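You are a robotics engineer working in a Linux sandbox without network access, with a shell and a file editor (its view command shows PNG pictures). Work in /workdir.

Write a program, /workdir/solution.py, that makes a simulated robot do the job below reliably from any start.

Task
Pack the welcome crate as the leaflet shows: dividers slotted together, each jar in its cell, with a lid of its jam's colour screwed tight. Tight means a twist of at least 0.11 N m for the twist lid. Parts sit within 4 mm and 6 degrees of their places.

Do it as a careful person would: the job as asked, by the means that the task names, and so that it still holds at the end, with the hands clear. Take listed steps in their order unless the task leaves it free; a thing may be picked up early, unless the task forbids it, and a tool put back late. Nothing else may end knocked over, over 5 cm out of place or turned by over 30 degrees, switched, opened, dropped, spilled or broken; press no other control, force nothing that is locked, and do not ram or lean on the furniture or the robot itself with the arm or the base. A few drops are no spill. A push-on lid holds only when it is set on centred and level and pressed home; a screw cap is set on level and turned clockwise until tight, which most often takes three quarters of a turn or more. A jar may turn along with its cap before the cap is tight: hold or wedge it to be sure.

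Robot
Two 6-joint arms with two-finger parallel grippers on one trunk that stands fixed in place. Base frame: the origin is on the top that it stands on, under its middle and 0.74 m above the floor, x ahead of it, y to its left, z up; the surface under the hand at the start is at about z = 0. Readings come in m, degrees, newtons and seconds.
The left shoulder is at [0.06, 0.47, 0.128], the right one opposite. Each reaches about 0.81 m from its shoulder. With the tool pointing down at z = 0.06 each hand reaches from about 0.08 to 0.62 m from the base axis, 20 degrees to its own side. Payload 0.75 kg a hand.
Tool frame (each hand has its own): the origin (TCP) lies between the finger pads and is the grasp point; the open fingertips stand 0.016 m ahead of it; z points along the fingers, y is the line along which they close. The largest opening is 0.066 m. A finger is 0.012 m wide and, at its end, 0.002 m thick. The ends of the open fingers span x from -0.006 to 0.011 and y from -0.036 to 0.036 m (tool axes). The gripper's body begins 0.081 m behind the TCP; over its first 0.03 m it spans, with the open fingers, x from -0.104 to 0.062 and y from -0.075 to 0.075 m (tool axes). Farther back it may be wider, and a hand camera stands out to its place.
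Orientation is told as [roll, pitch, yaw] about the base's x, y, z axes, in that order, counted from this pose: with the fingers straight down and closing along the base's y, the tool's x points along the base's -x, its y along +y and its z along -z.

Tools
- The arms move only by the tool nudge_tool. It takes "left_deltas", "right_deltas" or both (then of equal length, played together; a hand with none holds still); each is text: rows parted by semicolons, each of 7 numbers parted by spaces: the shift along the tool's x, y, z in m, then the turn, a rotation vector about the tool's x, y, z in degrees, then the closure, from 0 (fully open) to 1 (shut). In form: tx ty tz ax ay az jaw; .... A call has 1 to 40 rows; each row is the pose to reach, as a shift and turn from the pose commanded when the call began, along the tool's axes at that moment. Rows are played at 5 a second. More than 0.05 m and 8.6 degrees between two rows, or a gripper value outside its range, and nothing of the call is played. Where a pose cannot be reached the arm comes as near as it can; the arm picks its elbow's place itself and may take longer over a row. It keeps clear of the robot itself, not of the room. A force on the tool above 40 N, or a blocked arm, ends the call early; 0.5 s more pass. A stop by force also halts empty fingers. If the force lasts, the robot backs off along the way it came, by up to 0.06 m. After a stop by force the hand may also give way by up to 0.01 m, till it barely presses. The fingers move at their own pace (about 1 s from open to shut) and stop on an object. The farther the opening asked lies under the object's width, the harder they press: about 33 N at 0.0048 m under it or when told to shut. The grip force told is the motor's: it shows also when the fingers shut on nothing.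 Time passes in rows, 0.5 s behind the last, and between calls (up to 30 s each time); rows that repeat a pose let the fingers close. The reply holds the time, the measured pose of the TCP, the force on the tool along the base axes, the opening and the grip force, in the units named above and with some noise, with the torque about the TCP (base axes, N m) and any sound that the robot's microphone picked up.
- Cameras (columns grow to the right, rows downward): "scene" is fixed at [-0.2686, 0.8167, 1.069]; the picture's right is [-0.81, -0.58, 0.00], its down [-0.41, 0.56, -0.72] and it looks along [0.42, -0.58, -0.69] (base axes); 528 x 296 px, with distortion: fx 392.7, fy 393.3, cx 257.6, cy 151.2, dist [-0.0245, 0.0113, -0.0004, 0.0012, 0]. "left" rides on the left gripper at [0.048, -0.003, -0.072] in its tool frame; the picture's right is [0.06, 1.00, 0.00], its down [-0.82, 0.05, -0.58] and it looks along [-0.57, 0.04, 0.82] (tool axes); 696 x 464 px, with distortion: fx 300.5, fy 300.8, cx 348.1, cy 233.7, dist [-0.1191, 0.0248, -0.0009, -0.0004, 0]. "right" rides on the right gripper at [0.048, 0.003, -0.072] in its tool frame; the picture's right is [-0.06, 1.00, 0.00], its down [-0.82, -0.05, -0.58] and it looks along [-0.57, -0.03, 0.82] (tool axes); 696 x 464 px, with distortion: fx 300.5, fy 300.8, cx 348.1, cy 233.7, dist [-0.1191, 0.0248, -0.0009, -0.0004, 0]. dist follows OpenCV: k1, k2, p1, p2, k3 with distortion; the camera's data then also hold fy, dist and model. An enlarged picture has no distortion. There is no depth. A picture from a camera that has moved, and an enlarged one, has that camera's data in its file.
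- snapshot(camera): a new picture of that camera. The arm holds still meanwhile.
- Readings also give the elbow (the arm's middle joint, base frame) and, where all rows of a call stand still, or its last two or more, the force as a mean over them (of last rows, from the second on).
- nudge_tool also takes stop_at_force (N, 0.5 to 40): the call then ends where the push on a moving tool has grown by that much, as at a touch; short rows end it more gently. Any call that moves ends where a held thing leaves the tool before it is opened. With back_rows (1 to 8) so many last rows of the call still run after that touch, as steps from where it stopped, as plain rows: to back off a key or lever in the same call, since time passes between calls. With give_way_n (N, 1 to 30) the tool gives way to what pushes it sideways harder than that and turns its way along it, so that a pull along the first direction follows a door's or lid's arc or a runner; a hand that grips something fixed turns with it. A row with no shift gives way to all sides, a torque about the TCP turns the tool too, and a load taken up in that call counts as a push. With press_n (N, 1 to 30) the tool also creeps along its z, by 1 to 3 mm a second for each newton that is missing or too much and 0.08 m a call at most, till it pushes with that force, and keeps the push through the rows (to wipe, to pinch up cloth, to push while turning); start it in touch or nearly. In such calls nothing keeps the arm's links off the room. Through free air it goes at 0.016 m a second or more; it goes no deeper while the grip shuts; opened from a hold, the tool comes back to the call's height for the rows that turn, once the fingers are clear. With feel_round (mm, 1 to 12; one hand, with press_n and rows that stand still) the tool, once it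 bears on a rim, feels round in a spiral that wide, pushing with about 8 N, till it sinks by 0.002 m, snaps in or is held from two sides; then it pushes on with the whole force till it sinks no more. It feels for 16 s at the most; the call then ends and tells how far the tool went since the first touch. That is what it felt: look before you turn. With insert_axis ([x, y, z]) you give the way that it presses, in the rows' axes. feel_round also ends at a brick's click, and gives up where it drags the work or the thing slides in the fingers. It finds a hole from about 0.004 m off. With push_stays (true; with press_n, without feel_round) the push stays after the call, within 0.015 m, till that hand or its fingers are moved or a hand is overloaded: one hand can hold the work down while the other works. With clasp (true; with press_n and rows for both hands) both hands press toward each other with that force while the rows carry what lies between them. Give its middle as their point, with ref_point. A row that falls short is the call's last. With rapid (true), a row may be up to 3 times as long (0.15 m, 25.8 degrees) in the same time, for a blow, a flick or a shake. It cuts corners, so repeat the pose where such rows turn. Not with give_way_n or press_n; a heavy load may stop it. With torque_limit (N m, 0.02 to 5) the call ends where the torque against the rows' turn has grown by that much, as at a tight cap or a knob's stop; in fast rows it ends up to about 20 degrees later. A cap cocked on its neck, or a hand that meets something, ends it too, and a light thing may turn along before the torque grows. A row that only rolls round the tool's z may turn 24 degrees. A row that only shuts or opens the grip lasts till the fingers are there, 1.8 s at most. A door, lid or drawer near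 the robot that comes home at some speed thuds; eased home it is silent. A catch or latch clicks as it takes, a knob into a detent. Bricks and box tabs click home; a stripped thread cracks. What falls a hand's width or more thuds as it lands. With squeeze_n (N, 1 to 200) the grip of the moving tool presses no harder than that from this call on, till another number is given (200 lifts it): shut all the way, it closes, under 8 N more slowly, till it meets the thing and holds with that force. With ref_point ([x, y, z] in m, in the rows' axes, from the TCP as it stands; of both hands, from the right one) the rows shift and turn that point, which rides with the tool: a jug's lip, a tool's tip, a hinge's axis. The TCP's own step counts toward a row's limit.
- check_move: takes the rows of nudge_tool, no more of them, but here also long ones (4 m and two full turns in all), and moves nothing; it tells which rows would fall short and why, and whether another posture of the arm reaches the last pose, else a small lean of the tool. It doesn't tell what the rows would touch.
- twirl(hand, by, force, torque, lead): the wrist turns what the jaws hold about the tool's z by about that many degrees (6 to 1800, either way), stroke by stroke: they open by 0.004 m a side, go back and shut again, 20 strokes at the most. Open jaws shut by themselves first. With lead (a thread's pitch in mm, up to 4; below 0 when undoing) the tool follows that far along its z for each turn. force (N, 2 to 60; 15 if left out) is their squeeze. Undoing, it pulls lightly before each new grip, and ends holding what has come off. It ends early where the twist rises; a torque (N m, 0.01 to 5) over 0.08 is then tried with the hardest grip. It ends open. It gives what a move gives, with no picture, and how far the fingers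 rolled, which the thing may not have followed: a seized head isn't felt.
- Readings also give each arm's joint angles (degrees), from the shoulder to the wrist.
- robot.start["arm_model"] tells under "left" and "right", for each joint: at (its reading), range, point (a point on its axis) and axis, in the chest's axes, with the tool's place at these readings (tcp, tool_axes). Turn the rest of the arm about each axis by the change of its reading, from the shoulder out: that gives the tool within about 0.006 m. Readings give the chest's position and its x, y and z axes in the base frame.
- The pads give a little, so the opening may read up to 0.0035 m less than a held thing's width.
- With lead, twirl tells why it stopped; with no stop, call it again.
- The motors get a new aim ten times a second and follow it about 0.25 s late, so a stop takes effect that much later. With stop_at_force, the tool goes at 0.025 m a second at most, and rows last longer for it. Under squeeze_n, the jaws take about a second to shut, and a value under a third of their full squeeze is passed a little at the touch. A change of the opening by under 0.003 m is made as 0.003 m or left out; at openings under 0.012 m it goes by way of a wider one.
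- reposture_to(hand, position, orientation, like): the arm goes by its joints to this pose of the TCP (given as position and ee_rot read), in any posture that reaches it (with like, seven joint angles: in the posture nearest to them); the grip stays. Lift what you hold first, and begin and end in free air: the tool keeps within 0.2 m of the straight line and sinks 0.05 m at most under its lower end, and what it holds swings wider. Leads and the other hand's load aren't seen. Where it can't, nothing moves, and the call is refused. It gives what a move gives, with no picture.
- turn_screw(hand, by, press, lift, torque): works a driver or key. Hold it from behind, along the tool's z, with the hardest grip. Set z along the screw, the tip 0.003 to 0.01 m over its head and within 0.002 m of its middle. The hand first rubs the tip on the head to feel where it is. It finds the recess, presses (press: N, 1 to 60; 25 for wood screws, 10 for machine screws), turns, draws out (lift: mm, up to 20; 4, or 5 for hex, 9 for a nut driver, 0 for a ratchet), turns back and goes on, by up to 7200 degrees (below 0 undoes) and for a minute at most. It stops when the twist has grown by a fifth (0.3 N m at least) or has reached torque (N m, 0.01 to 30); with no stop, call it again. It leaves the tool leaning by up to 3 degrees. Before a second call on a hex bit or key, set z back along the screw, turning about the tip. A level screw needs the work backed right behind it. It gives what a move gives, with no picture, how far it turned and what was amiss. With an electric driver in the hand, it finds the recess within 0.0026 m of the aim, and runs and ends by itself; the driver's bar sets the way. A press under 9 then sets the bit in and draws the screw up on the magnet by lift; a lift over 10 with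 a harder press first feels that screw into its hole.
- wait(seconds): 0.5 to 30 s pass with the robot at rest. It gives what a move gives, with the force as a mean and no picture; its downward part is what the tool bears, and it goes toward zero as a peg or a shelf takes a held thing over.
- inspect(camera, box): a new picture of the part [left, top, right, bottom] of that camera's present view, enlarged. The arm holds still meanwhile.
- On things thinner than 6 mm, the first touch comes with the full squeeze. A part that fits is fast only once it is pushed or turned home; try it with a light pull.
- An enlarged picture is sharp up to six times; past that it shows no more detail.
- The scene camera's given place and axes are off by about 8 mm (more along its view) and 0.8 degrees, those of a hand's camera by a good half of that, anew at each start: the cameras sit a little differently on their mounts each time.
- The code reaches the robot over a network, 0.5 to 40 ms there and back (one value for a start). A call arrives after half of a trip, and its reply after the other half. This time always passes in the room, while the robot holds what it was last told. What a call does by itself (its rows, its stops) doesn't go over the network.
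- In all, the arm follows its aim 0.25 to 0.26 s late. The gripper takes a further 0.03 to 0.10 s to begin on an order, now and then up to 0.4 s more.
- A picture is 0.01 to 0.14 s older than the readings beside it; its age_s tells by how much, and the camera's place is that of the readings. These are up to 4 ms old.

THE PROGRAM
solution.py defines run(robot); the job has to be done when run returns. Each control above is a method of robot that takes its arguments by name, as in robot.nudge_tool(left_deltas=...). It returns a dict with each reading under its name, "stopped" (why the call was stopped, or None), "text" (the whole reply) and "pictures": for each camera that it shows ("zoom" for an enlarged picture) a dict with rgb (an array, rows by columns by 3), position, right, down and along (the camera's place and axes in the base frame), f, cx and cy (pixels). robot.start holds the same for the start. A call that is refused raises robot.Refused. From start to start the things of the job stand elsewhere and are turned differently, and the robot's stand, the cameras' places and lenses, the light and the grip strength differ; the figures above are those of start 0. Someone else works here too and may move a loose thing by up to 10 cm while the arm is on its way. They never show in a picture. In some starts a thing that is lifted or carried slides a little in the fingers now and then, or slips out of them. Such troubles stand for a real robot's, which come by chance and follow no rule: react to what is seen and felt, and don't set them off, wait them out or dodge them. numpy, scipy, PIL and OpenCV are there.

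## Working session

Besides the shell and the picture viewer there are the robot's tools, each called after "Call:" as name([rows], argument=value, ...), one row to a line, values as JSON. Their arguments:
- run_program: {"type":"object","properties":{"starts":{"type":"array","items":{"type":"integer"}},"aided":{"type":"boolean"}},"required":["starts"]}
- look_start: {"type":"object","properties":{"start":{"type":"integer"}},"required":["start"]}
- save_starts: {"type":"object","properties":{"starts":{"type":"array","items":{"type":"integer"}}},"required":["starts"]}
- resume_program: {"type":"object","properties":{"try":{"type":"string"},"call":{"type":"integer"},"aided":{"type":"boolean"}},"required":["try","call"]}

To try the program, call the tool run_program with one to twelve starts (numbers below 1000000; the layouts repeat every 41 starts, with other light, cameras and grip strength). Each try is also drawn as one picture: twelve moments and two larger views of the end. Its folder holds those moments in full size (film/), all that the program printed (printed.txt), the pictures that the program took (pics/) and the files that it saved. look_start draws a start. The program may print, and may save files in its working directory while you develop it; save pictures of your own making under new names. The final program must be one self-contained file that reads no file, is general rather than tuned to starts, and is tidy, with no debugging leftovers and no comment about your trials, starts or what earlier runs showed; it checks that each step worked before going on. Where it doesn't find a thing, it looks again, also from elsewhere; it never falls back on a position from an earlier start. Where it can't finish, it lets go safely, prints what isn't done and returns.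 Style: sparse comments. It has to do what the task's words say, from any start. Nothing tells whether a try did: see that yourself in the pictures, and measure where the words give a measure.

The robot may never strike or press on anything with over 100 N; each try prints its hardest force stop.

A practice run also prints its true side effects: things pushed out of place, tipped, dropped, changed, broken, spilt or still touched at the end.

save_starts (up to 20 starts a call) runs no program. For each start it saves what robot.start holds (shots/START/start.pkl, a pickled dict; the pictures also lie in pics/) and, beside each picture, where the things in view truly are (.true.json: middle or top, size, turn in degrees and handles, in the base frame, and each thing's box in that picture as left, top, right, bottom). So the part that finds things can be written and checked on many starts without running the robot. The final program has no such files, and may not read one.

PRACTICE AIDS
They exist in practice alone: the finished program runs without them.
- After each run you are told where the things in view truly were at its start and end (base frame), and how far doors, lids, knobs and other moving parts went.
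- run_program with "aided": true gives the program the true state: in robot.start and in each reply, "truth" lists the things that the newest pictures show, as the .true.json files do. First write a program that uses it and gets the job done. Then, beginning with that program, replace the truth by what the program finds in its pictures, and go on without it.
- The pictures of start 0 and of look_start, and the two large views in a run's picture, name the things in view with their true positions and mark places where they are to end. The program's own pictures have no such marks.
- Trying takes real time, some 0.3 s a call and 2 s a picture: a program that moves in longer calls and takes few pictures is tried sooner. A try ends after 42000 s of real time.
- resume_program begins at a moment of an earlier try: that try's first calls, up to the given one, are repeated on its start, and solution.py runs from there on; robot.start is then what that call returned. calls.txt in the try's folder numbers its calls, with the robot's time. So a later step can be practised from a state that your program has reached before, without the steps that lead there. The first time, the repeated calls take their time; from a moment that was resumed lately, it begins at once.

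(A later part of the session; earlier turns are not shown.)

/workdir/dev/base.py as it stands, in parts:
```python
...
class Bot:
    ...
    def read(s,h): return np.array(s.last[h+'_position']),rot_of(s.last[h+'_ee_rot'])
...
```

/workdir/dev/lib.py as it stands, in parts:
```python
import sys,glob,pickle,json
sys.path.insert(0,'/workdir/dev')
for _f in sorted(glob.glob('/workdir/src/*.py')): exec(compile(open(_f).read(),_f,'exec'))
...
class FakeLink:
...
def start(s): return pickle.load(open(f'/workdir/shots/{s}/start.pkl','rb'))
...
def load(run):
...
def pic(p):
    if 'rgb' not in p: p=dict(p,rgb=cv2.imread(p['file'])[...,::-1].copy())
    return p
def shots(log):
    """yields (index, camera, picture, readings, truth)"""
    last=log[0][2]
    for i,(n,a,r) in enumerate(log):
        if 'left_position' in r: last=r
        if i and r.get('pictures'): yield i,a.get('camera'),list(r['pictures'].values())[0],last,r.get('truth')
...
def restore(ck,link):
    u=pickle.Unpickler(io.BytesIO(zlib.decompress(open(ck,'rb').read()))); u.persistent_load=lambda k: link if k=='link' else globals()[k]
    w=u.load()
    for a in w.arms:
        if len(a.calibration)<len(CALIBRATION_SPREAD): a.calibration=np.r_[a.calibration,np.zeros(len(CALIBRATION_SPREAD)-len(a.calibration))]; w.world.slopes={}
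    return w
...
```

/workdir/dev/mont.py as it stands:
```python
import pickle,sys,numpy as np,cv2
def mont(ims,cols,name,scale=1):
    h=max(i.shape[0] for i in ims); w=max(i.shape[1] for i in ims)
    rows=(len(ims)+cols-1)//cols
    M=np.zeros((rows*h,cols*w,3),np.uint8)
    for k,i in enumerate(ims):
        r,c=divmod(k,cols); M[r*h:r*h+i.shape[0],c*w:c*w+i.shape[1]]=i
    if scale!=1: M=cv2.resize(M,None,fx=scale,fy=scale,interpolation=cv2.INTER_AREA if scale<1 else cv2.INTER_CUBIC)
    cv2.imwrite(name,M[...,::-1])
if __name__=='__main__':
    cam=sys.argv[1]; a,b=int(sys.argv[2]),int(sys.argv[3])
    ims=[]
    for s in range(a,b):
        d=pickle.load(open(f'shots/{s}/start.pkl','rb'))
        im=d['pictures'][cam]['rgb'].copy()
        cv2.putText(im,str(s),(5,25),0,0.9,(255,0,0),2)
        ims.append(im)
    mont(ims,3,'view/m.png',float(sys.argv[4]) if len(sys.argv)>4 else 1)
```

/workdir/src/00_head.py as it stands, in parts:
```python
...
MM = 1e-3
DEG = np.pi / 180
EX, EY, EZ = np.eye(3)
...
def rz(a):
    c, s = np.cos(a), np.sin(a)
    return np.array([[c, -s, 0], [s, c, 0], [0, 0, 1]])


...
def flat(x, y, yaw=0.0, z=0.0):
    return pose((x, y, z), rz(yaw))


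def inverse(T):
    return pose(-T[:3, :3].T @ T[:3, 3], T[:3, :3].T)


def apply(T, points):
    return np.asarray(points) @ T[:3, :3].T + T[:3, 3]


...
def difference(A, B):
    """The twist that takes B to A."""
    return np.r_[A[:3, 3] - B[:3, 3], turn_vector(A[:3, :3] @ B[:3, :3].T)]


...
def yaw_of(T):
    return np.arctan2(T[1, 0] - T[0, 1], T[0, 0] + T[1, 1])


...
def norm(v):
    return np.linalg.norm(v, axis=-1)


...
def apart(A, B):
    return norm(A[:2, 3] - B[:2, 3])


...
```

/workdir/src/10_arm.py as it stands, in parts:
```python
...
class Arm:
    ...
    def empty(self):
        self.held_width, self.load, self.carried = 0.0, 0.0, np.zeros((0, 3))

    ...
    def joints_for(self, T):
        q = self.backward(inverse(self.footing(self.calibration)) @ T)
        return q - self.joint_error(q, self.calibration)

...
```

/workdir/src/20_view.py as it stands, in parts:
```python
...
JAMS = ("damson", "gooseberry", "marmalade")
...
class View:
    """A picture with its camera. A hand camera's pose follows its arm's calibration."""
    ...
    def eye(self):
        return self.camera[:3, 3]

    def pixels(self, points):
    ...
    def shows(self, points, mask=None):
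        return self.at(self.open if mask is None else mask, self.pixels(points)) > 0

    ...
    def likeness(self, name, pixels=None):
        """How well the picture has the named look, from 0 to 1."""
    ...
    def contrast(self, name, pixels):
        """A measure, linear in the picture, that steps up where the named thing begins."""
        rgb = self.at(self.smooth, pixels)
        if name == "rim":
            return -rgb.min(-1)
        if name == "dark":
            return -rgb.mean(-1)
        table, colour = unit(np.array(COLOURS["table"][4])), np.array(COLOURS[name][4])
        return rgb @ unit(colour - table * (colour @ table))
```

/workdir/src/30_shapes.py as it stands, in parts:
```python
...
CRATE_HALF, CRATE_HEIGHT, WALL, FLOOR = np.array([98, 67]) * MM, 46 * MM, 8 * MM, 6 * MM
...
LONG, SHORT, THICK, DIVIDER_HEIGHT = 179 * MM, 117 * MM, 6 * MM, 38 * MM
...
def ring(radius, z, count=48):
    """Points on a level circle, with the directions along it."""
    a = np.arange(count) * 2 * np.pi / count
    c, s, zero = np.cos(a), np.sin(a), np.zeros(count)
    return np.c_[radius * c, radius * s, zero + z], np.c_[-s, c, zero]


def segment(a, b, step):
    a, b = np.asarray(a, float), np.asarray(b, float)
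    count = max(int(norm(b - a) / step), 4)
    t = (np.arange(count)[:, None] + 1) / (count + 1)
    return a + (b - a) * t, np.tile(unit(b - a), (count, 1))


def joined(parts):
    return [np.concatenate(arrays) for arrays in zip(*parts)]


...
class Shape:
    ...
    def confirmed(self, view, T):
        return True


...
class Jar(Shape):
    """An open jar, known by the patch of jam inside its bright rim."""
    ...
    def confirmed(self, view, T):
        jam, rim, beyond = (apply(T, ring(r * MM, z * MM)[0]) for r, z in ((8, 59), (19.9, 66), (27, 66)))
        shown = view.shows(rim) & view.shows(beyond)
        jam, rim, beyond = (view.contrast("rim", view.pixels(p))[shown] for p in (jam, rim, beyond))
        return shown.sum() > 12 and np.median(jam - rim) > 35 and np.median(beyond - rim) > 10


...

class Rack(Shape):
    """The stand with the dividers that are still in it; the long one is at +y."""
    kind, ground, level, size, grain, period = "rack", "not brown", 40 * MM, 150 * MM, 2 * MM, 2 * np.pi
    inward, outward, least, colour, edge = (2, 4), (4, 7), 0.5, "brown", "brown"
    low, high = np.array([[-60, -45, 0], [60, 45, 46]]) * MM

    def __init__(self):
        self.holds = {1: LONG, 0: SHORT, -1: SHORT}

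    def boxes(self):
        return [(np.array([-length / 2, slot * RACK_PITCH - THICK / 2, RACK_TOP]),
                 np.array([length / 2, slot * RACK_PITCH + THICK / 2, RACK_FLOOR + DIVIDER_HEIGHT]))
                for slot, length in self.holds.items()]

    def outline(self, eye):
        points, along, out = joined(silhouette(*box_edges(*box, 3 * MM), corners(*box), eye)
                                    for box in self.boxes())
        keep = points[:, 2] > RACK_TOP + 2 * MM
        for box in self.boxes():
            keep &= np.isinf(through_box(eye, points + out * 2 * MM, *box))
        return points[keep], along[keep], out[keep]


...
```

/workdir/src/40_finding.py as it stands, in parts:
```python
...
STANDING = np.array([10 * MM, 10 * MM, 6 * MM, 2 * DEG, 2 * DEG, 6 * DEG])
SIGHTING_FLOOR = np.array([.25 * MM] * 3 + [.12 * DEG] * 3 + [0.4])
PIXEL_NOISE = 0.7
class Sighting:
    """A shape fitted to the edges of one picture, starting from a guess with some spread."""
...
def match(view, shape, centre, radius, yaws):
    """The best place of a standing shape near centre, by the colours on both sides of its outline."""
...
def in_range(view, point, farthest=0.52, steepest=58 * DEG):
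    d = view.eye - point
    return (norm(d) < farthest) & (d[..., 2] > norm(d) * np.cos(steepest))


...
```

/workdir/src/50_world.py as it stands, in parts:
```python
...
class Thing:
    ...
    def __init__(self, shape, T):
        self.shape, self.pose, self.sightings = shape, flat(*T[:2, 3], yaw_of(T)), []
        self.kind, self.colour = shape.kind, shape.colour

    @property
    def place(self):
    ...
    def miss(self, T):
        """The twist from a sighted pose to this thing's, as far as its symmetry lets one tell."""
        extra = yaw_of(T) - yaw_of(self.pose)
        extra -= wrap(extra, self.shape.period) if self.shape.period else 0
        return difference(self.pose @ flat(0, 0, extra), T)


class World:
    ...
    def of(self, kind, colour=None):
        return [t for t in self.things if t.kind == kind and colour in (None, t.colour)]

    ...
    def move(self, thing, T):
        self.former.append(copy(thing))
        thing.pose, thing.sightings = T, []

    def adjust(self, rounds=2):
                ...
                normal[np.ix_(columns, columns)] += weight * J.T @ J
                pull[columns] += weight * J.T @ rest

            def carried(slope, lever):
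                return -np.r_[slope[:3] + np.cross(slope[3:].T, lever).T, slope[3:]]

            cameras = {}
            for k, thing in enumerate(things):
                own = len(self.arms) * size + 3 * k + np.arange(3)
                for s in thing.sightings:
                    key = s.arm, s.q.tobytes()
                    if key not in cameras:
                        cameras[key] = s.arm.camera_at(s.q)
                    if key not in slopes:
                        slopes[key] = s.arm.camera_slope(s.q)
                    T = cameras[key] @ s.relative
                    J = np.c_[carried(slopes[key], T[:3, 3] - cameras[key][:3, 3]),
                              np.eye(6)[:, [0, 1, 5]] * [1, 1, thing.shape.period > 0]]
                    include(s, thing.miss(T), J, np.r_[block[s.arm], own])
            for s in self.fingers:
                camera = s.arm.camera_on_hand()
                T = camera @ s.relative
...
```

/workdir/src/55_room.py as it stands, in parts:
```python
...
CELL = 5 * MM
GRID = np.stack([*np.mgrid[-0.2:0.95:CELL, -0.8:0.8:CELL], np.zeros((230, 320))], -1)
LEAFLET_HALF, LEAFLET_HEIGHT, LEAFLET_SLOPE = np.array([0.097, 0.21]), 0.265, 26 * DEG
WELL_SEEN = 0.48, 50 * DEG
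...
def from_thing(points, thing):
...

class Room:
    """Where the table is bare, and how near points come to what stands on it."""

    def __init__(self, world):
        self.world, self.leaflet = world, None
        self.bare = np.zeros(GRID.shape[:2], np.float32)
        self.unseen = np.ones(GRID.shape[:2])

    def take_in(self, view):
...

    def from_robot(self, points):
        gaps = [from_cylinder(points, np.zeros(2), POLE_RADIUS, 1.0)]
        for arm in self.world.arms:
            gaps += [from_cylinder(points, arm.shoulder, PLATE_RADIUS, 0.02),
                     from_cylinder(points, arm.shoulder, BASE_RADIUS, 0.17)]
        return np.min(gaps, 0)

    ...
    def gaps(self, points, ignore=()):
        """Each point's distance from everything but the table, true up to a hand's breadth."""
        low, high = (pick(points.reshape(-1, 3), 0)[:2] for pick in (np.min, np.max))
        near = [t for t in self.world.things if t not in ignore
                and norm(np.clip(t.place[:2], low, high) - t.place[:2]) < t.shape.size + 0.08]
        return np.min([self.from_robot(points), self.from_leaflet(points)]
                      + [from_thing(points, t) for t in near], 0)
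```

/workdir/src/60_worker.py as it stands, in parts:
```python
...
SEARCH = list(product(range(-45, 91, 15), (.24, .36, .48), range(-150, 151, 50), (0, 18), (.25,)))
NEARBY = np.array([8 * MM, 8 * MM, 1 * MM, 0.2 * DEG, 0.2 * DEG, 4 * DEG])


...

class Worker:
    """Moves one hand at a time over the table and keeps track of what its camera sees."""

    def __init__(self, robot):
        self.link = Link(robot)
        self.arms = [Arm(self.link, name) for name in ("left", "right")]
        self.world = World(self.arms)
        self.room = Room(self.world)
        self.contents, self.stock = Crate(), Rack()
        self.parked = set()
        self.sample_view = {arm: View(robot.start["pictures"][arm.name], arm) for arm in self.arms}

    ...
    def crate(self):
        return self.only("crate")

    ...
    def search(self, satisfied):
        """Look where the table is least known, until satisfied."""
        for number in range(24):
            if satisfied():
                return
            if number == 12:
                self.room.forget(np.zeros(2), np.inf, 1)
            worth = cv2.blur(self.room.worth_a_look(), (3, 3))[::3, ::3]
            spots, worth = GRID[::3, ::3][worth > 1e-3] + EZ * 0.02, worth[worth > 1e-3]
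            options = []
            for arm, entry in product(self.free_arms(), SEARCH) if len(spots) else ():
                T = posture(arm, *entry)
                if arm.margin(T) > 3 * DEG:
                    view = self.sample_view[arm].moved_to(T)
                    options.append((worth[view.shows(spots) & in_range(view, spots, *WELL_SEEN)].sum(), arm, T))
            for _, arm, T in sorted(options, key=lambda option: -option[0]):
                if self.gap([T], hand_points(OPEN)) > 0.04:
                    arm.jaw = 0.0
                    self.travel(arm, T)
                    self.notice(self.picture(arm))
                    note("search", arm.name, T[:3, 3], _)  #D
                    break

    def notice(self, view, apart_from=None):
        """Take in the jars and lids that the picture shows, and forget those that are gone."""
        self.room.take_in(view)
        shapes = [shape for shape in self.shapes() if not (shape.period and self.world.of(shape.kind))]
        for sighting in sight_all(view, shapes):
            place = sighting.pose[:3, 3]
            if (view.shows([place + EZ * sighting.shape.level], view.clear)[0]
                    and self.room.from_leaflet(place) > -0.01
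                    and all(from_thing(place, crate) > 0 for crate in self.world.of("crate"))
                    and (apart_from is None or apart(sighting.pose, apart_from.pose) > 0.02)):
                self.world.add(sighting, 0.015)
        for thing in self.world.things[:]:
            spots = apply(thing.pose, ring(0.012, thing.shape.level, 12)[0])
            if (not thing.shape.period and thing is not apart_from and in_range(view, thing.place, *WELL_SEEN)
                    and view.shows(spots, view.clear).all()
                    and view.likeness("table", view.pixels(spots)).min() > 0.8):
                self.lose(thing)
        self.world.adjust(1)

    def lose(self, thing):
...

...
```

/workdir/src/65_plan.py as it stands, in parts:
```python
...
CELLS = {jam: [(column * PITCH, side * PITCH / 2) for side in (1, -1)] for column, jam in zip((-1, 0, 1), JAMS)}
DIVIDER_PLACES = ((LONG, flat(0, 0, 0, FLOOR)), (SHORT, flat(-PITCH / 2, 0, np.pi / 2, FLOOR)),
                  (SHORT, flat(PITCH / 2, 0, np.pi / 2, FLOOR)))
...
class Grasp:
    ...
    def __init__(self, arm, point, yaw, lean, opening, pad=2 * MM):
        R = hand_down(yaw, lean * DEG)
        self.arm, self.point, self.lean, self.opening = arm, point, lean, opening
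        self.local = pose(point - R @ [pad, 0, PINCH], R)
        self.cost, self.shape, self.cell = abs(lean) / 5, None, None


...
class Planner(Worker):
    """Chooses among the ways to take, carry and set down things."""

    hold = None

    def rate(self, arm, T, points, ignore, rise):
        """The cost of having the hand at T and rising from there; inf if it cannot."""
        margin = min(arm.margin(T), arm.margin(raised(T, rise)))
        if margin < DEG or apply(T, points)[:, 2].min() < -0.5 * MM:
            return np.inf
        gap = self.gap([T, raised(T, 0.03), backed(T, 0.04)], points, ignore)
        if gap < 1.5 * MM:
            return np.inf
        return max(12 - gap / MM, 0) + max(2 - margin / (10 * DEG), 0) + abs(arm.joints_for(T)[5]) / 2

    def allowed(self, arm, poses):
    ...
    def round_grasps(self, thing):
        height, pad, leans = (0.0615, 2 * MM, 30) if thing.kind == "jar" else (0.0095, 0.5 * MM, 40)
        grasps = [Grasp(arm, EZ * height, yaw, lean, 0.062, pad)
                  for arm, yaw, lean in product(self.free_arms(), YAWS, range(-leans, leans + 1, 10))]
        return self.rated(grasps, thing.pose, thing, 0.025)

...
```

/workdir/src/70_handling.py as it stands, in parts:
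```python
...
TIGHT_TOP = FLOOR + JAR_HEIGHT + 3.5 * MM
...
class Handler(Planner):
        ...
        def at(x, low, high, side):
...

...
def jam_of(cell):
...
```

View /workdir/view/m.png

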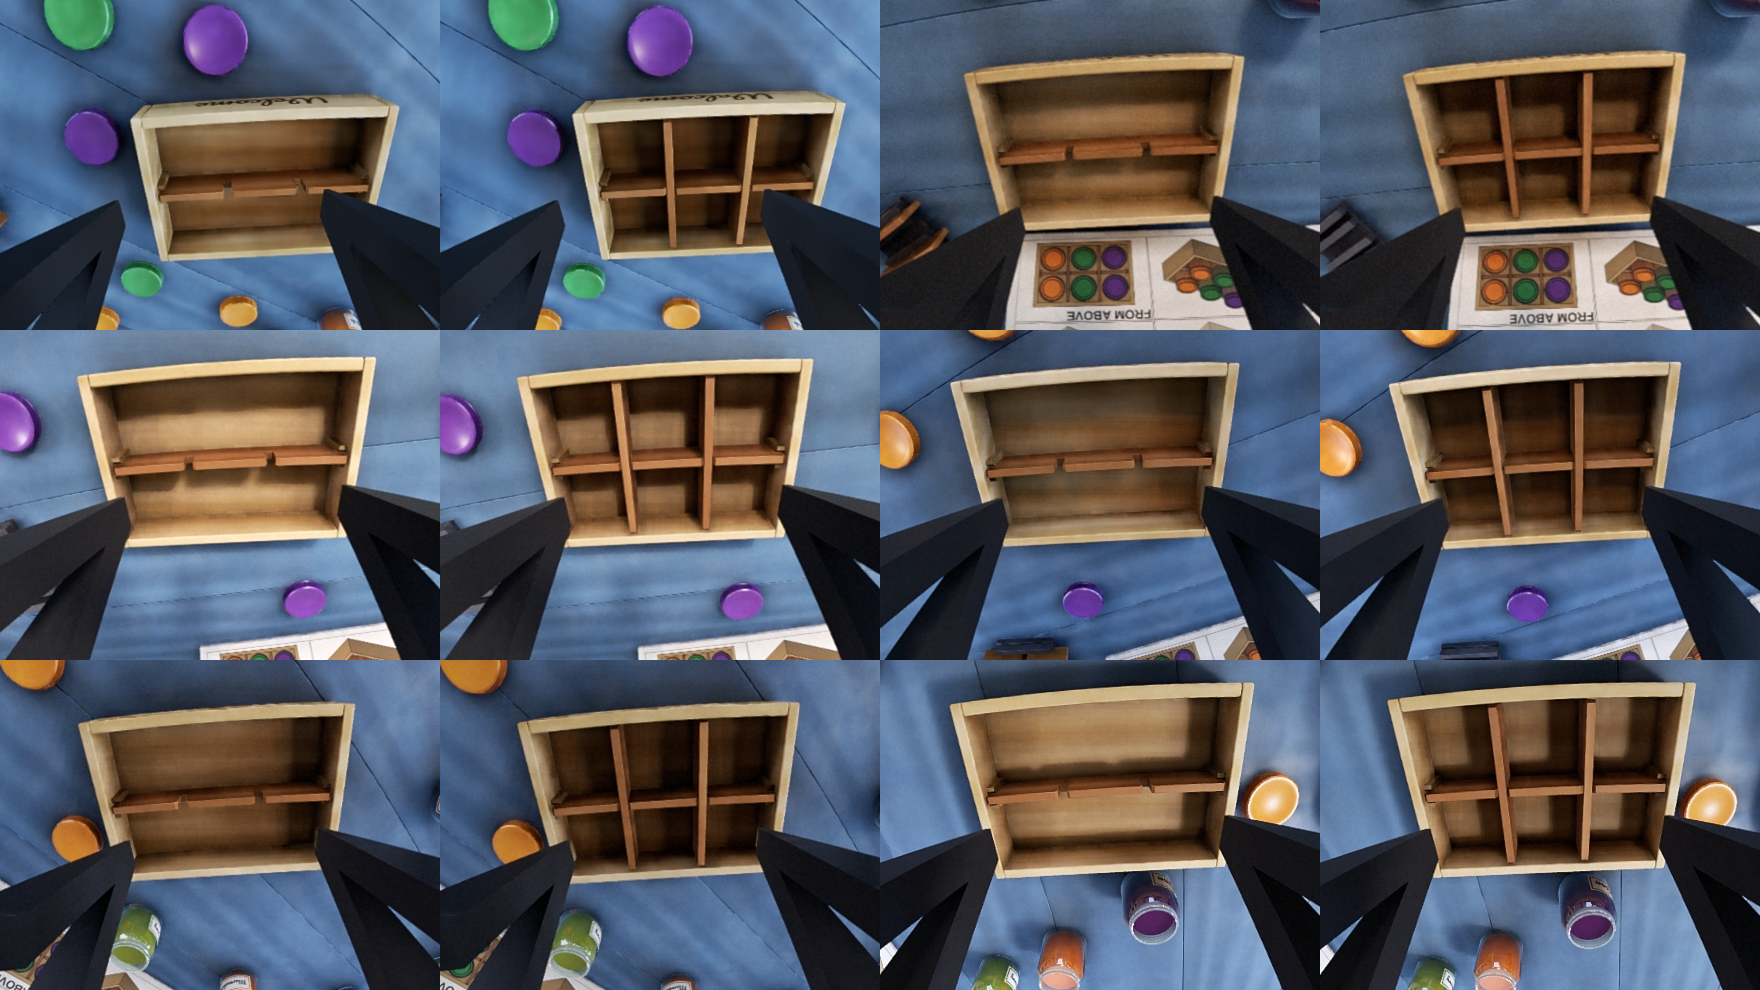

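```bash
cd /workdir && cat > dev/m2.py <<'E'
from lib import *
def note(*a): pass
import re
for run in sorted(glob.glob('/workdir/runs/02[01]_*')):
    log=load(run); S=list(shots(log)); L=FakeLink(log[0][2])
    idx=[int(re.match(r'\[(\d+)',l).group(1)) for l in open(f'{run}/notes.txt') if 'done divider' in l]
    o=run[-8:]
    for k,j in enumerate(idx):
        i,c,p,last,tr=[s for s in S if s[0]<=j][-1]
        try: w=restore(f'{run}/ck{j}.ck',L)
        except Exception as e: continue
        L.last=last; v=View(pic(p),w.arms[c=='right']); C=w.crate.pose
        def col(P):
            P=apply(C,P); return np.log(v.at(v.smooth,v.pixels(P))[v.shows(P)]+4)
        rim=np.median(col(np.concatenate([segment((-.09,y,.046),(.09,y,.046),.005)[0] for y in (-.063,.063)])),0)
        o+=' |'
        for n,(length,place) in enumerate(DIVIDER_PLACES):
            if n<k: continue
            d=col(apply(place,segment((-length/2+.008,0,.038),(length/2-.008,0,.038),.003)[0]))-rim
            m=np.median(np.c_[d[:,0],d[:,0]-d[:,1],d[:,1]-d[:,2]],0)
            if n<=k+1: o+=' %s%.2f,%.2f,%.2f'%('+' if n==k else ' neg ',*m)
    print(o)
E
cd dev && python m2.py; cat > m3.py <<'E'
from lib import *
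ims=[]
for s in range(0,40):
    t=json.load(open(glob.glob(f'/workdir/shots/{s}/pics/*scene*.true.json')[0]))
    if s==0: print([ (x['name']) for x in (t if isinstance(t,list) else t['things'])])
    im=start(s)['pictures']['scene']['rgb']
    ims.append(cv2.resize(im[40:170,60:260],None,fx=1.1,fy=1.1,interpolation=cv2.INTER_CUBIC))
mont(ims,8,'/workdir/view/m.png')
E
python m3.py
```

```text
_start14 | +-0.23,0.28,0.25  neg -0.39,0.21,0.27 | +-0.15,0.21,0.21  neg -0.47,0.21,0.28 | +-0.25,0.30,0.24
0_start7 | +-0.28,0.29,0.18  neg -1.00,0.25,0.26 | +-0.19,0.25,0.17  neg -1.05,0.28,0.26 | +-0.31,0.31,0.20
_start10 | +-0.24,0.28,0.32  neg -0.76,0.34,0.46 | +-0.15,0.21,0.27  neg -0.70,0.34,0.44 | +-0.27,0.31,0.31
_start12 | +-0.32,0.33,0.24  neg -0.59,0.22,0.32 | +-0.21,0.28,0.17  neg -0.66,0.23,0.26 | +-0.34,0.33,0.22
_start16 | +-0.22,0.28,0.25  neg -0.40,0.21,0.27 | +-0.14,0.21,0.20  neg -0.39,0.21,0.27 | +-0.23,0.29,0.24
_start20 | +-0.30,0.29,0.20  neg -0.64,0.14,0.12 | +-0.19,0.24,0.18  neg -0.78,0.24,0.22 | +-0.35,0.27,0.18
_start24 | +-0.33,0.31,0.22  neg -0.24,0.27,0.20 | +-0.22,0.26,0.19  neg -0.35,0.30,0.20
_start29 | +-0.21,0.26,0.27  neg -0.46,0.27,0.32 | +-0.13,0.18,0.20  neg -0.52,0.29,0.37 | +-0.24,0.29,0.28
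_start32 | +-0.29,0.33,0.26  neg -0.76,0.30,0.34 | +-0.16,0.26,0.16  neg -0.74,0.30,0.31 | +-0.32,0.34,0.23
_start36 | +-0.22,0.25,0.15  neg -0.57,0.23,0.22 | +-0.16,0.19,0.12  neg -0.67,0.27,0.31 | +-0.25,0.29,0.16
_start37 | +-0.21,0.29,0.22  neg -0.26,0.15,0.18 | +-0.14,0.21,0.18  neg -0.28,0.20,0.26 | +-0.23,0.32,0.24
_start38
1_start5 | +-0.24,0.27,0.22  neg -0.27,0.17,0.23 | +-0.15,0.21,0.20  neg -0.33,0.20,0.25 | +-0.27,0.28,0.24
1_start9
['welcome crate', 'long divider', 'short divider', 'short divider', 'small damson jam jar', 'small damson jam jar', 'small gooseberry jam jar', 'small gooseberry jam jar', 'small marmalade jar', 'small marmalade jar', 'twist lid', 'twist lid', 'twist lid', 'twist lid', 'twist lid', 'twist lid']
```

View /workdir/view/m.png

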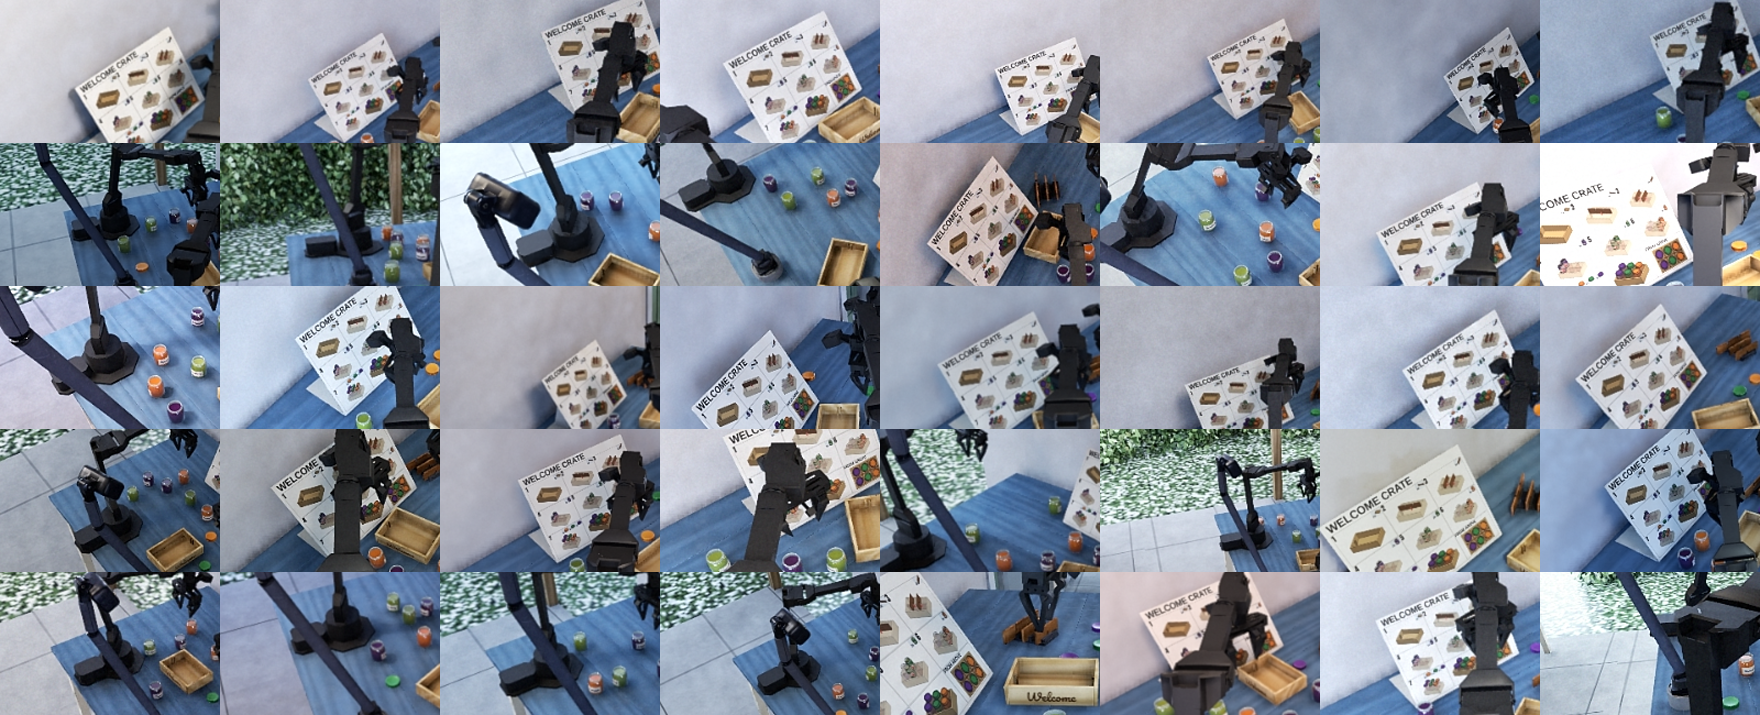

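```bash
cd /workdir && cat > dev/m2.py <<'E'
from lib import *
def note(*a): pass
import re
class Top(Divider):
    edge='red'
    def outline(s,eye):
        parts=[]
        for side in (1,-1):
            p,a=segment((-s.length/2+.01,side*2.8*MM,DIVIDER_HEIGHT),(s.length/2-.01,side*2.8*MM,DIVIDER_HEIGHT),2*MM)
            parts.append((p,a,np.tile(EY*side,(len(p),1))))
        return joined(parts)
oc=View.contrast
W=None
View.contrast=lambda s,n,p: s.at(s.smooth,p)@W if n=='red' else oc(s,n,p)
D=[]
for run in sorted(glob.glob('/workdir/runs/02[01]_*')):
    log=load(run); S=list(shots(log)); L=FakeLink(log[0][2])
    idx=[int(re.match(r'\[(\d+)',l).group(1)) for l in open(f'{run}/notes.txt') if 'done divider' in l]
    for k,j in enumerate(idx):
        i,c,p,last,tr=[s for s in S if s[0]<=j][-1]
        try: w=restore(f'{run}/ck{j}.ck',L)
        except Exception as e: continue
        L.last=last; v=View(pic(p),w.arms[c=='right']); C=w.crate.pose
        D.append((run[-7:],k,v,C))
for W in ([1,-.6,0],[1,-.8,0],[1,-1,0],[1,0,0]):
    W=np.array(W,np.float32); pos=[];neg=[]
    for r,k,v,C in D:
        for n,(length,place) in enumerate(DIVIDER_PLACES):
            s=Sighting(v,Top(length),C@place,np.array([1*MM,1*MM,.5*MM,.2*DEG,.2*DEG,3*DEG]),3*MM)
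            d=inverse(C@place)@s.pose
            (pos if n<=k else neg).append((s.agrees,d[1,3]*1e3,yaw_of(d)/DEG,n==k))
    pos=np.array(pos);neg=np.array(neg); new=pos[pos[:,3]>0]
    print(W,'pos',np.sort(new[:,0])[:8],'neg',np.sort(neg[:,0])[-6:],'off',np.abs(new[:,1:3]).max(0))
E
cd dev && python m2.py
```

```text
[ 1.  -0.6  0. ] pos [0.73 0.74 0.86 0.87 0.88 0.89 0.91 0.91] neg [0.   0.   0.   0.   0.99 0.99] off [1.79 0.95]
[ 1.  -0.8  0. ] pos [0.69 0.7  0.81 0.82 0.88 0.88 0.9  0.9 ] neg [0.   0.   0.   0.   0.99 1.  ] off [1.79 0.92]
[ 1. -1.  0.] pos [0.46 0.48 0.49 0.49 0.5  0.67 0.69 0.72] neg [0.   0.   0.   0.   0.93 0.98] off [1.77 1.07]
[1. 0. 0.] pos [0.67 0.68 0.79 0.82 0.85 0.88 0.89 0.91] neg [0.07 0.09 0.09 0.1  0.99 1.  ] off [1.78 0.98]
```

```bash
cd /workdir && cat > /tmp/ed.py <<'E'
import re
def sub(f, a, b, n=1):
    p='/workdir/src/'+f; t=open(p).read()
    assert t.count(a)==n, (f, a[:60], t.count(a))
    open(p,'w').write(t.replace(a,b))
def between(f, a, b, new):
    p='/workdir/src/'+f; t=open(p).read()
    i=t.index(a); j=t.index(b,i+1) if b else len(t)
    open(p,'w').write(t[:i]+new+t[j:])
E
cp /tmp/ed.py dev/ed.py && git -C /workdir status >/dev/null 2>&1 || (cd /workdir && git init -q . && printf 'runs/\nshots/\nview/\nstart*/\n__pycache__/\n' > .gitignore && git add -A >/dev/null && git -c user.name=a -c user.email=a@b commit -qm state && echo committed)
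cat > /tmp/e1.py <<'E'
import sys; sys.path.insert(0,'/workdir/dev')
from ed import *
# --- view / shapes
sub('20_view.py','''        if name == "dark":
            return -rgb.mean(-1)
''','''        if name == "dark":
            return -rgb.mean(-1)
        if name == "ruddy":
            return rgb[..., 0] - 0.6 * rgb[..., 1]
''')
sub('30_shapes.py','''class Rack(Shape):''','''class DividerTop(Divider):
    """A divider in the crate, of which only the top face stands out."""
    edge = "ruddy"

    def outline(self, eye):
        points, along = segment(self.high * [-0.85, 0, 1], self.high * [0.85, 0, 1], 2 * MM)
        return joined((points + side * 2.8 * MM, along, np.tile(side, (len(points), 1))) for side in (EY, -EY))


class Rack(Shape):''')
# --- world
sub('50_world.py','''        self.kind, self.colour = shape.kind, shape.colour
''','''        self.kind, self.colour = shape.kind, shape.colour
        self.anchor, self.missed = None, 0
''')
sub('50_world.py','''        thing.pose, thing.sightings = T, []
''','''        thing.pose, thing.anchor, thing.sightings = T, T, []
''')
sub('50_world.py','''                own = len(self.arms) * size + 3 * k + np.arange(3)
''','''                own = len(self.arms) * size + 3 * k + np.arange(3)
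                if thing.anchor is not None:
                    weight = NEARBY[[0, 1, 5]] ** -2
                    normal[own, own] += weight
                    pull[own] += weight * thing.miss(thing.anchor)[[0, 1, 5]]
''')
sub('60_worker.py','''NEARBY = np.array([8 * MM, 8 * MM, 1 * MM, 0.2 * DEG, 0.2 * DEG, 4 * DEG])
''','')
sub('40_finding.py','''SIGHTING_FLOOR =''','''NEARBY = np.array([8 * MM, 8 * MM, 1 * MM, 0.2 * DEG, 0.2 * DEG, 4 * DEG])
SIGHTING_FLOOR =''')
# --- room
between('55_room.py','class Room:','    def from_robot','''def quarter_seen_from(view, spots):
    return (view.eye[0] > spots[..., 0]) + 2 * (view.eye[1] > spots[..., 1])


class Room:
    """Where the table is bare, and how near points come to what stands on it."""

    def __init__(self, world):
        self.world, self.leaflet = world, None
        self.bare, self.coloured = np.zeros((2, *GRID.shape[:2]), np.float32)
        self.unseen = np.ones((*GRID.shape[:2], 4))

    def take_in(self, view):
        """Jam may glare from one side, so a look counts most for the quarter that it came from."""
        pixels, above = view.pixels(GRID), view.pixels(GRID + EZ * 0.015)
        shown = (view.at(view.clear, pixels) > 0) & in_range(view, GRID, 0.75, 68 * DEG)
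        self.bare = np.maximum(self.bare, view.likeness("table", pixels) * shown)
        self.coloured = np.max([self.coloured] + [view.likeness(jam, above) * shown for jam in JAMS], 0)
        shown &= in_range(view, GRID, *WELL_SEEN)
        self.unseen[shown] *= 0.6 - 0.4 * np.eye(4)[quarter_seen_from(view, GRID[shown])]

    def forget(self, place, radius, urgency):
        near = norm(GRID[..., :2] - place[:2]) < radius
        self.bare[near], self.coloured[near], self.unseen[near] = 0, 0, urgency

    def vacate(self, place, radius=0.04):
        self.bare[norm(GRID[..., :2] - place[:2]) < radius] = 1

    def worth_a_look(self):
        """For each spot in reach and each quarter, how much reason there is to search it from there."""
        stretch = np.min([norm(GRID - arm.shoulder * [1, 1, 0]) for arm in self.world.arms], 0)
        free = (stretch < 0.77) & (GRID[..., 0] > 0) & (self.gaps(GRID + EZ * 5 * MM) > 0.012)
        promise = cv2.blur(1 - self.bare, (5, 5)) ** 2 * (0.03 + cv2.blur(self.coloured, (5, 5)))
        return self.unseen * (free * promise)[..., None]

    def find_leaflet(self):
        """The leaflet stands ahead and faces the robot; its foot is a wide notch in the bare table."""
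        ahead = (GRID[..., 0] > 0.35) & (np.abs(GRID[..., 1]) < 0.5)
        x, y = np.mgrid[-52:53, -52:53] * CELL
        best = 0.0
        for yaw in np.arange(-30, 31, 1.5) * DEG:
            local = np.stack([x, y], -1) @ rz(yaw)[:2, :2]
            depth = (np.abs(local) - LEAFLET_HALF).max(-1)
            front = (local[..., 0] < 0.02) * 1.0
            inner, outer = (front * (depth * side > 0) * (depth * side < 0.02) for side in (-1, 1))
            score = ahead * (cv2.filter2D(1 - self.bare, -1, inner / inner.sum(), borderType=cv2.BORDER_CONSTANT)
                             * cv2.filter2D(self.bare, -1, outer / outer.sum(), borderType=cv2.BORDER_CONSTANT))
            if score.max() > best:
                best, T = score.max(), flat(*GRID.reshape(-1, 3)[score.argmax(), :2], yaw)
        self.leaflet_score = best  #D
        self.leaflet = T if best > 0.55 else None

''')
sub('60_worker.py','''            spots, worth = GRID[::3, ::3][worth > 1e-3] + EZ * 0.02, worth[worth > 1e-3]
''','''            wanted = worth.max(-1) > worth.max() / 1000
            spots, worth = GRID[::3, ::3][wanted] + EZ * 0.02, worth[wanted]
''')
sub('60_worker.py','''                    options.append((worth[view.shows(spots) & in_range(view, spots, *WELL_SEEN)].sum(), arm, T))
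''','''                    shown = view.shows(spots) & in_range(view, spots, *WELL_SEEN)
                    options.append((worth[shown, quarter_seen_from(view, spots[shown])].sum(), arm, T))
''')
sub('60_worker.py','''        for thing in self.world.things[:]:
            spots = apply(thing.pose, ring(0.012, thing.shape.level, 12)[0])
            if (not thing.shape.period and thing is not apart_from and in_range(view, thing.place, *WELL_SEEN)
                    and view.shows(spots, view.clear).all()
                    and view.likeness("table", view.pixels(spots)).min() > 0.8):
                self.lose(thing)
''','''        for thing in self.world.of("jar") + self.world.of("lid"):
            if in_range(view, thing.place, *WELL_SEEN) and shows_gone(view, thing):
                self.lose(thing)
''')
sub('60_worker.py','def notice(self, view, apart_from=None):','def notice(self, view):')
sub('60_worker.py','''                    and all(from_thing(place, crate) > 0 for crate in self.world.of("crate"))
                    and (apart_from is None or apart(sighting.pose, apart_from.pose) > 0.02)):
''','''                    and all(from_thing(place, crate) > 0 for crate in self.world.of("crate"))):
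''')
sub('60_worker.py','''class Worker:''','''def shows_gone(view, thing):
    spots = apply(thing.pose, ring(0.012, thing.shape.level, 12)[0])
    return view.shows(spots, view.clear).all() and view.likeness("table", view.pixels(spots)).min() > 0.8


class Worker:''')
# --- plan
sub('65_plan.py','''    hold = None

''','''    def __init__(self, robot):
        super().__init__(robot)
        self.hold, self.tried = None, []

''')
sub('65_plan.py','''        return max(12 - gap / MM, 0) + max(2 - margin / (10 * DEG), 0) + abs(arm.joints_for(T)[5]) / 2
''','''        repeats = sum(apart(T, P) < 0.02 and norm(difference(T, P)[3:]) < 40 * DEG for P in self.tried)
        return (max(12 - gap / MM, 0) + max(2 - margin / (10 * DEG), 0) + abs(arm.joints_for(T)[5]) / 2
                + 4 * repeats)
''')
sub('65_plan.py','else (0.0095, 0.5 * MM, 40)','else (0.0095, 0.5 * MM, 50)')
sub('65_plan.py','''        self.cost, self.shape, self.cell = abs(lean) / 5, None, None
''','''        self.cost, self.shape, self.cell, self.knocks = abs(lean) / 5, None, None, 0
''')
E
python /tmp/e1.py && echo done
```

```text
donebash: git: command not found
```

```bash
cd /workdir && rm -f .gitignore && cat > dev/m4.py <<'E'
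from lib import *
def note(*a): pass
import re
J=[];Jn=[];Ld=[];Ln=[]
for run in sorted(glob.glob('/workdir/runs/02[01]_*')):
    log=load(run); S=list(shots(log)); L=FakeLink(log[0][2])
    idx=[int(re.match(r'\[(\d+)',l).group(1)) for l in open(f'{run}/notes.txt') if re.search('done .*(jar|lid)',l)]
    for k,j in enumerate(idx):
        i,c,p,last,tr=[s for s in S if s[0]<=j][-1]
        try: w=restore(f'{run}/ck{j}.ck',L)
        except Exception as e: continue
        L.last=last; w.arms[c=='right'].empty(); v=View(pic(p),w.arms[c=='right']); C=w.crate.pose
        for cell in sum(CELLS.values(),[]):
            G=C@flat(*cell,0,FLOOR); jam=jam_of(cell)
            P=apply(C@flat(*cell),ring(.02,TIGHT_TOP)[0]); sh=v.shows(P); lk=v.likeness(jam,v.pixels(P))[sh].mean() if sh.sum()>16 else -1
            if cell in w.contents.lids:
                if cell==w.contents.lids[-1]: Ld.append((lk,run[-7:],j))
                continue
            s=Sighting(v,Jar(jam),G,np.array([3*MM,3*MM,1*MM,.3*DEG,.3*DEG,1]),4*MM)
            r=(round(s.agrees,2),round(s.seen,2),bool(s.shape.confirmed(v,s.pose)),round(apart(s.pose,G)*1e3,1),round(s.doubt[:2].max()*1e3,1),run[-7:],j)
            if cell in w.contents.jars:
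                Ln.append((lk,run[-7:],j))
                if cell==w.contents.jars[-1]: J.append(r)
            else: Jn.append(r)
f=lambda X:[tuple(float('%.2f'%x) if isinstance(x,(float,np.floating)) else x for x in r) for r in X]
print(len(J),'jar',f(sorted(J)[:8])); print('unconfirmed',sum(not r[2] for r in J),'max off',max(r[3] for r in J))
print(len(Jn),'nojar',f(sorted(Jn)[-6:]),sum(r[2] for r in Jn))
print(len(Ld),'lid',f(sorted(Ld)[:8])); print(len(Ln),'nolid',f(sorted(Ln)[-6:]))
E
cd dev && python m4.py
```

```text
121 jar [(0.0, 0.7, False, 1.4, 2.4, 'start24', 694), (0.0, 0.71, False, 2.2, 0.7, 'start24', 555), (0.07, 0.72, False, 2.3, 1.0, 'start24', 800), (0.29, 0.9, True, 1.5, 1.0, 'start10', 591), (0.71, 1.0, True, 1.1, 1.2, '_start7', 372), (0.89, 0.82, True, 0.6, 0.6, 'start12', 473), (0.89, 1.0, True, 1.0, 0.7, '_start5', 560), (0.92, 0.45, True, 1.1, 0.7, 'start14', 398)]
unconfirmed 8 max off 2.6
165 nojar [(0.39, 0.64, False, 1.0, 0.7, 'start16', 236), (0.4, 0.8, False, 1.1, 0.6, 'start12', 355), (0.4, 0.95, False, 2.7, 0.6, 'start16', 324), (0.41, 1.0, False, 3.5, 0.7, '_start5', 516), (0.42, 0.98, False, 1.6, 0.6, 'start16', 366), (0.45, 0.84, False, 2.3, 0.6, 'start37', 309)] 0
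55 lid [(0.71, 'start37', 582), (0.72, 'start36', 675), (0.73, '_start5', 682), (0.73, '_start5', 633), (0.74, 'start37', 529), (0.9, 'start36', 728), (0.91, 'start32', 612), (0.92, '_start7', 708)]
396 nolid [(0.47, '_start5', 633), (0.48, '_start5', 777), (0.49, '_start5', 829), (0.49, '_start5', 682), (0.51, '_start5', 886), (0.53, '_start5', 682)]
```

```bash
cd /workdir/dev && sed -i 's/ring(.02,TIGHT_TOP)/ring(.0198,.072)/' m4.py && python m4.py | tail -2 && cat > m5.py <<'E'
from lib import *
ims=[]
a=sys.argv[1:]
for run,js in zip(a[::2],a[1::2]):
    S=list(shots(load(run)))
    for j in map(int,js.split(',')):
        i,c,p,last,tr=[s for s in S if s[0]<=j][-1]; im=pic(p)['rgb'].copy(); cv2.putText(im,f'{run[-7:]} {i} {c}',(5,20),0,.6,(255,255,0),2); ims.append(cv2.resize(im,None,fx=.8,fy=.8,interpolation=cv2.INTER_AREA))
mont(ims,3,'/workdir/view/m.png')
E
python m5.py 021_start24 555,694,800 021_start10 591 021_start37 582 021_start5 682
```

```text
55 lid [(0.63, 'start36', 675), (0.71, 'start37', 582), (0.72, '_start5', 682), (0.75, '_start5', 633), (0.81, 'start37', 529), (0.86, 'start36', 728), (0.87, 'start37', 634), (0.89, 'start37', 696)]
396 nolid [(0.35, '_start5', 682), (0.37, '_start5', 777), (0.37, '_start5', 560), (0.37, '_start5', 468), (0.37, '_start5', 633), (0.37, '_start5', 516)]
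```

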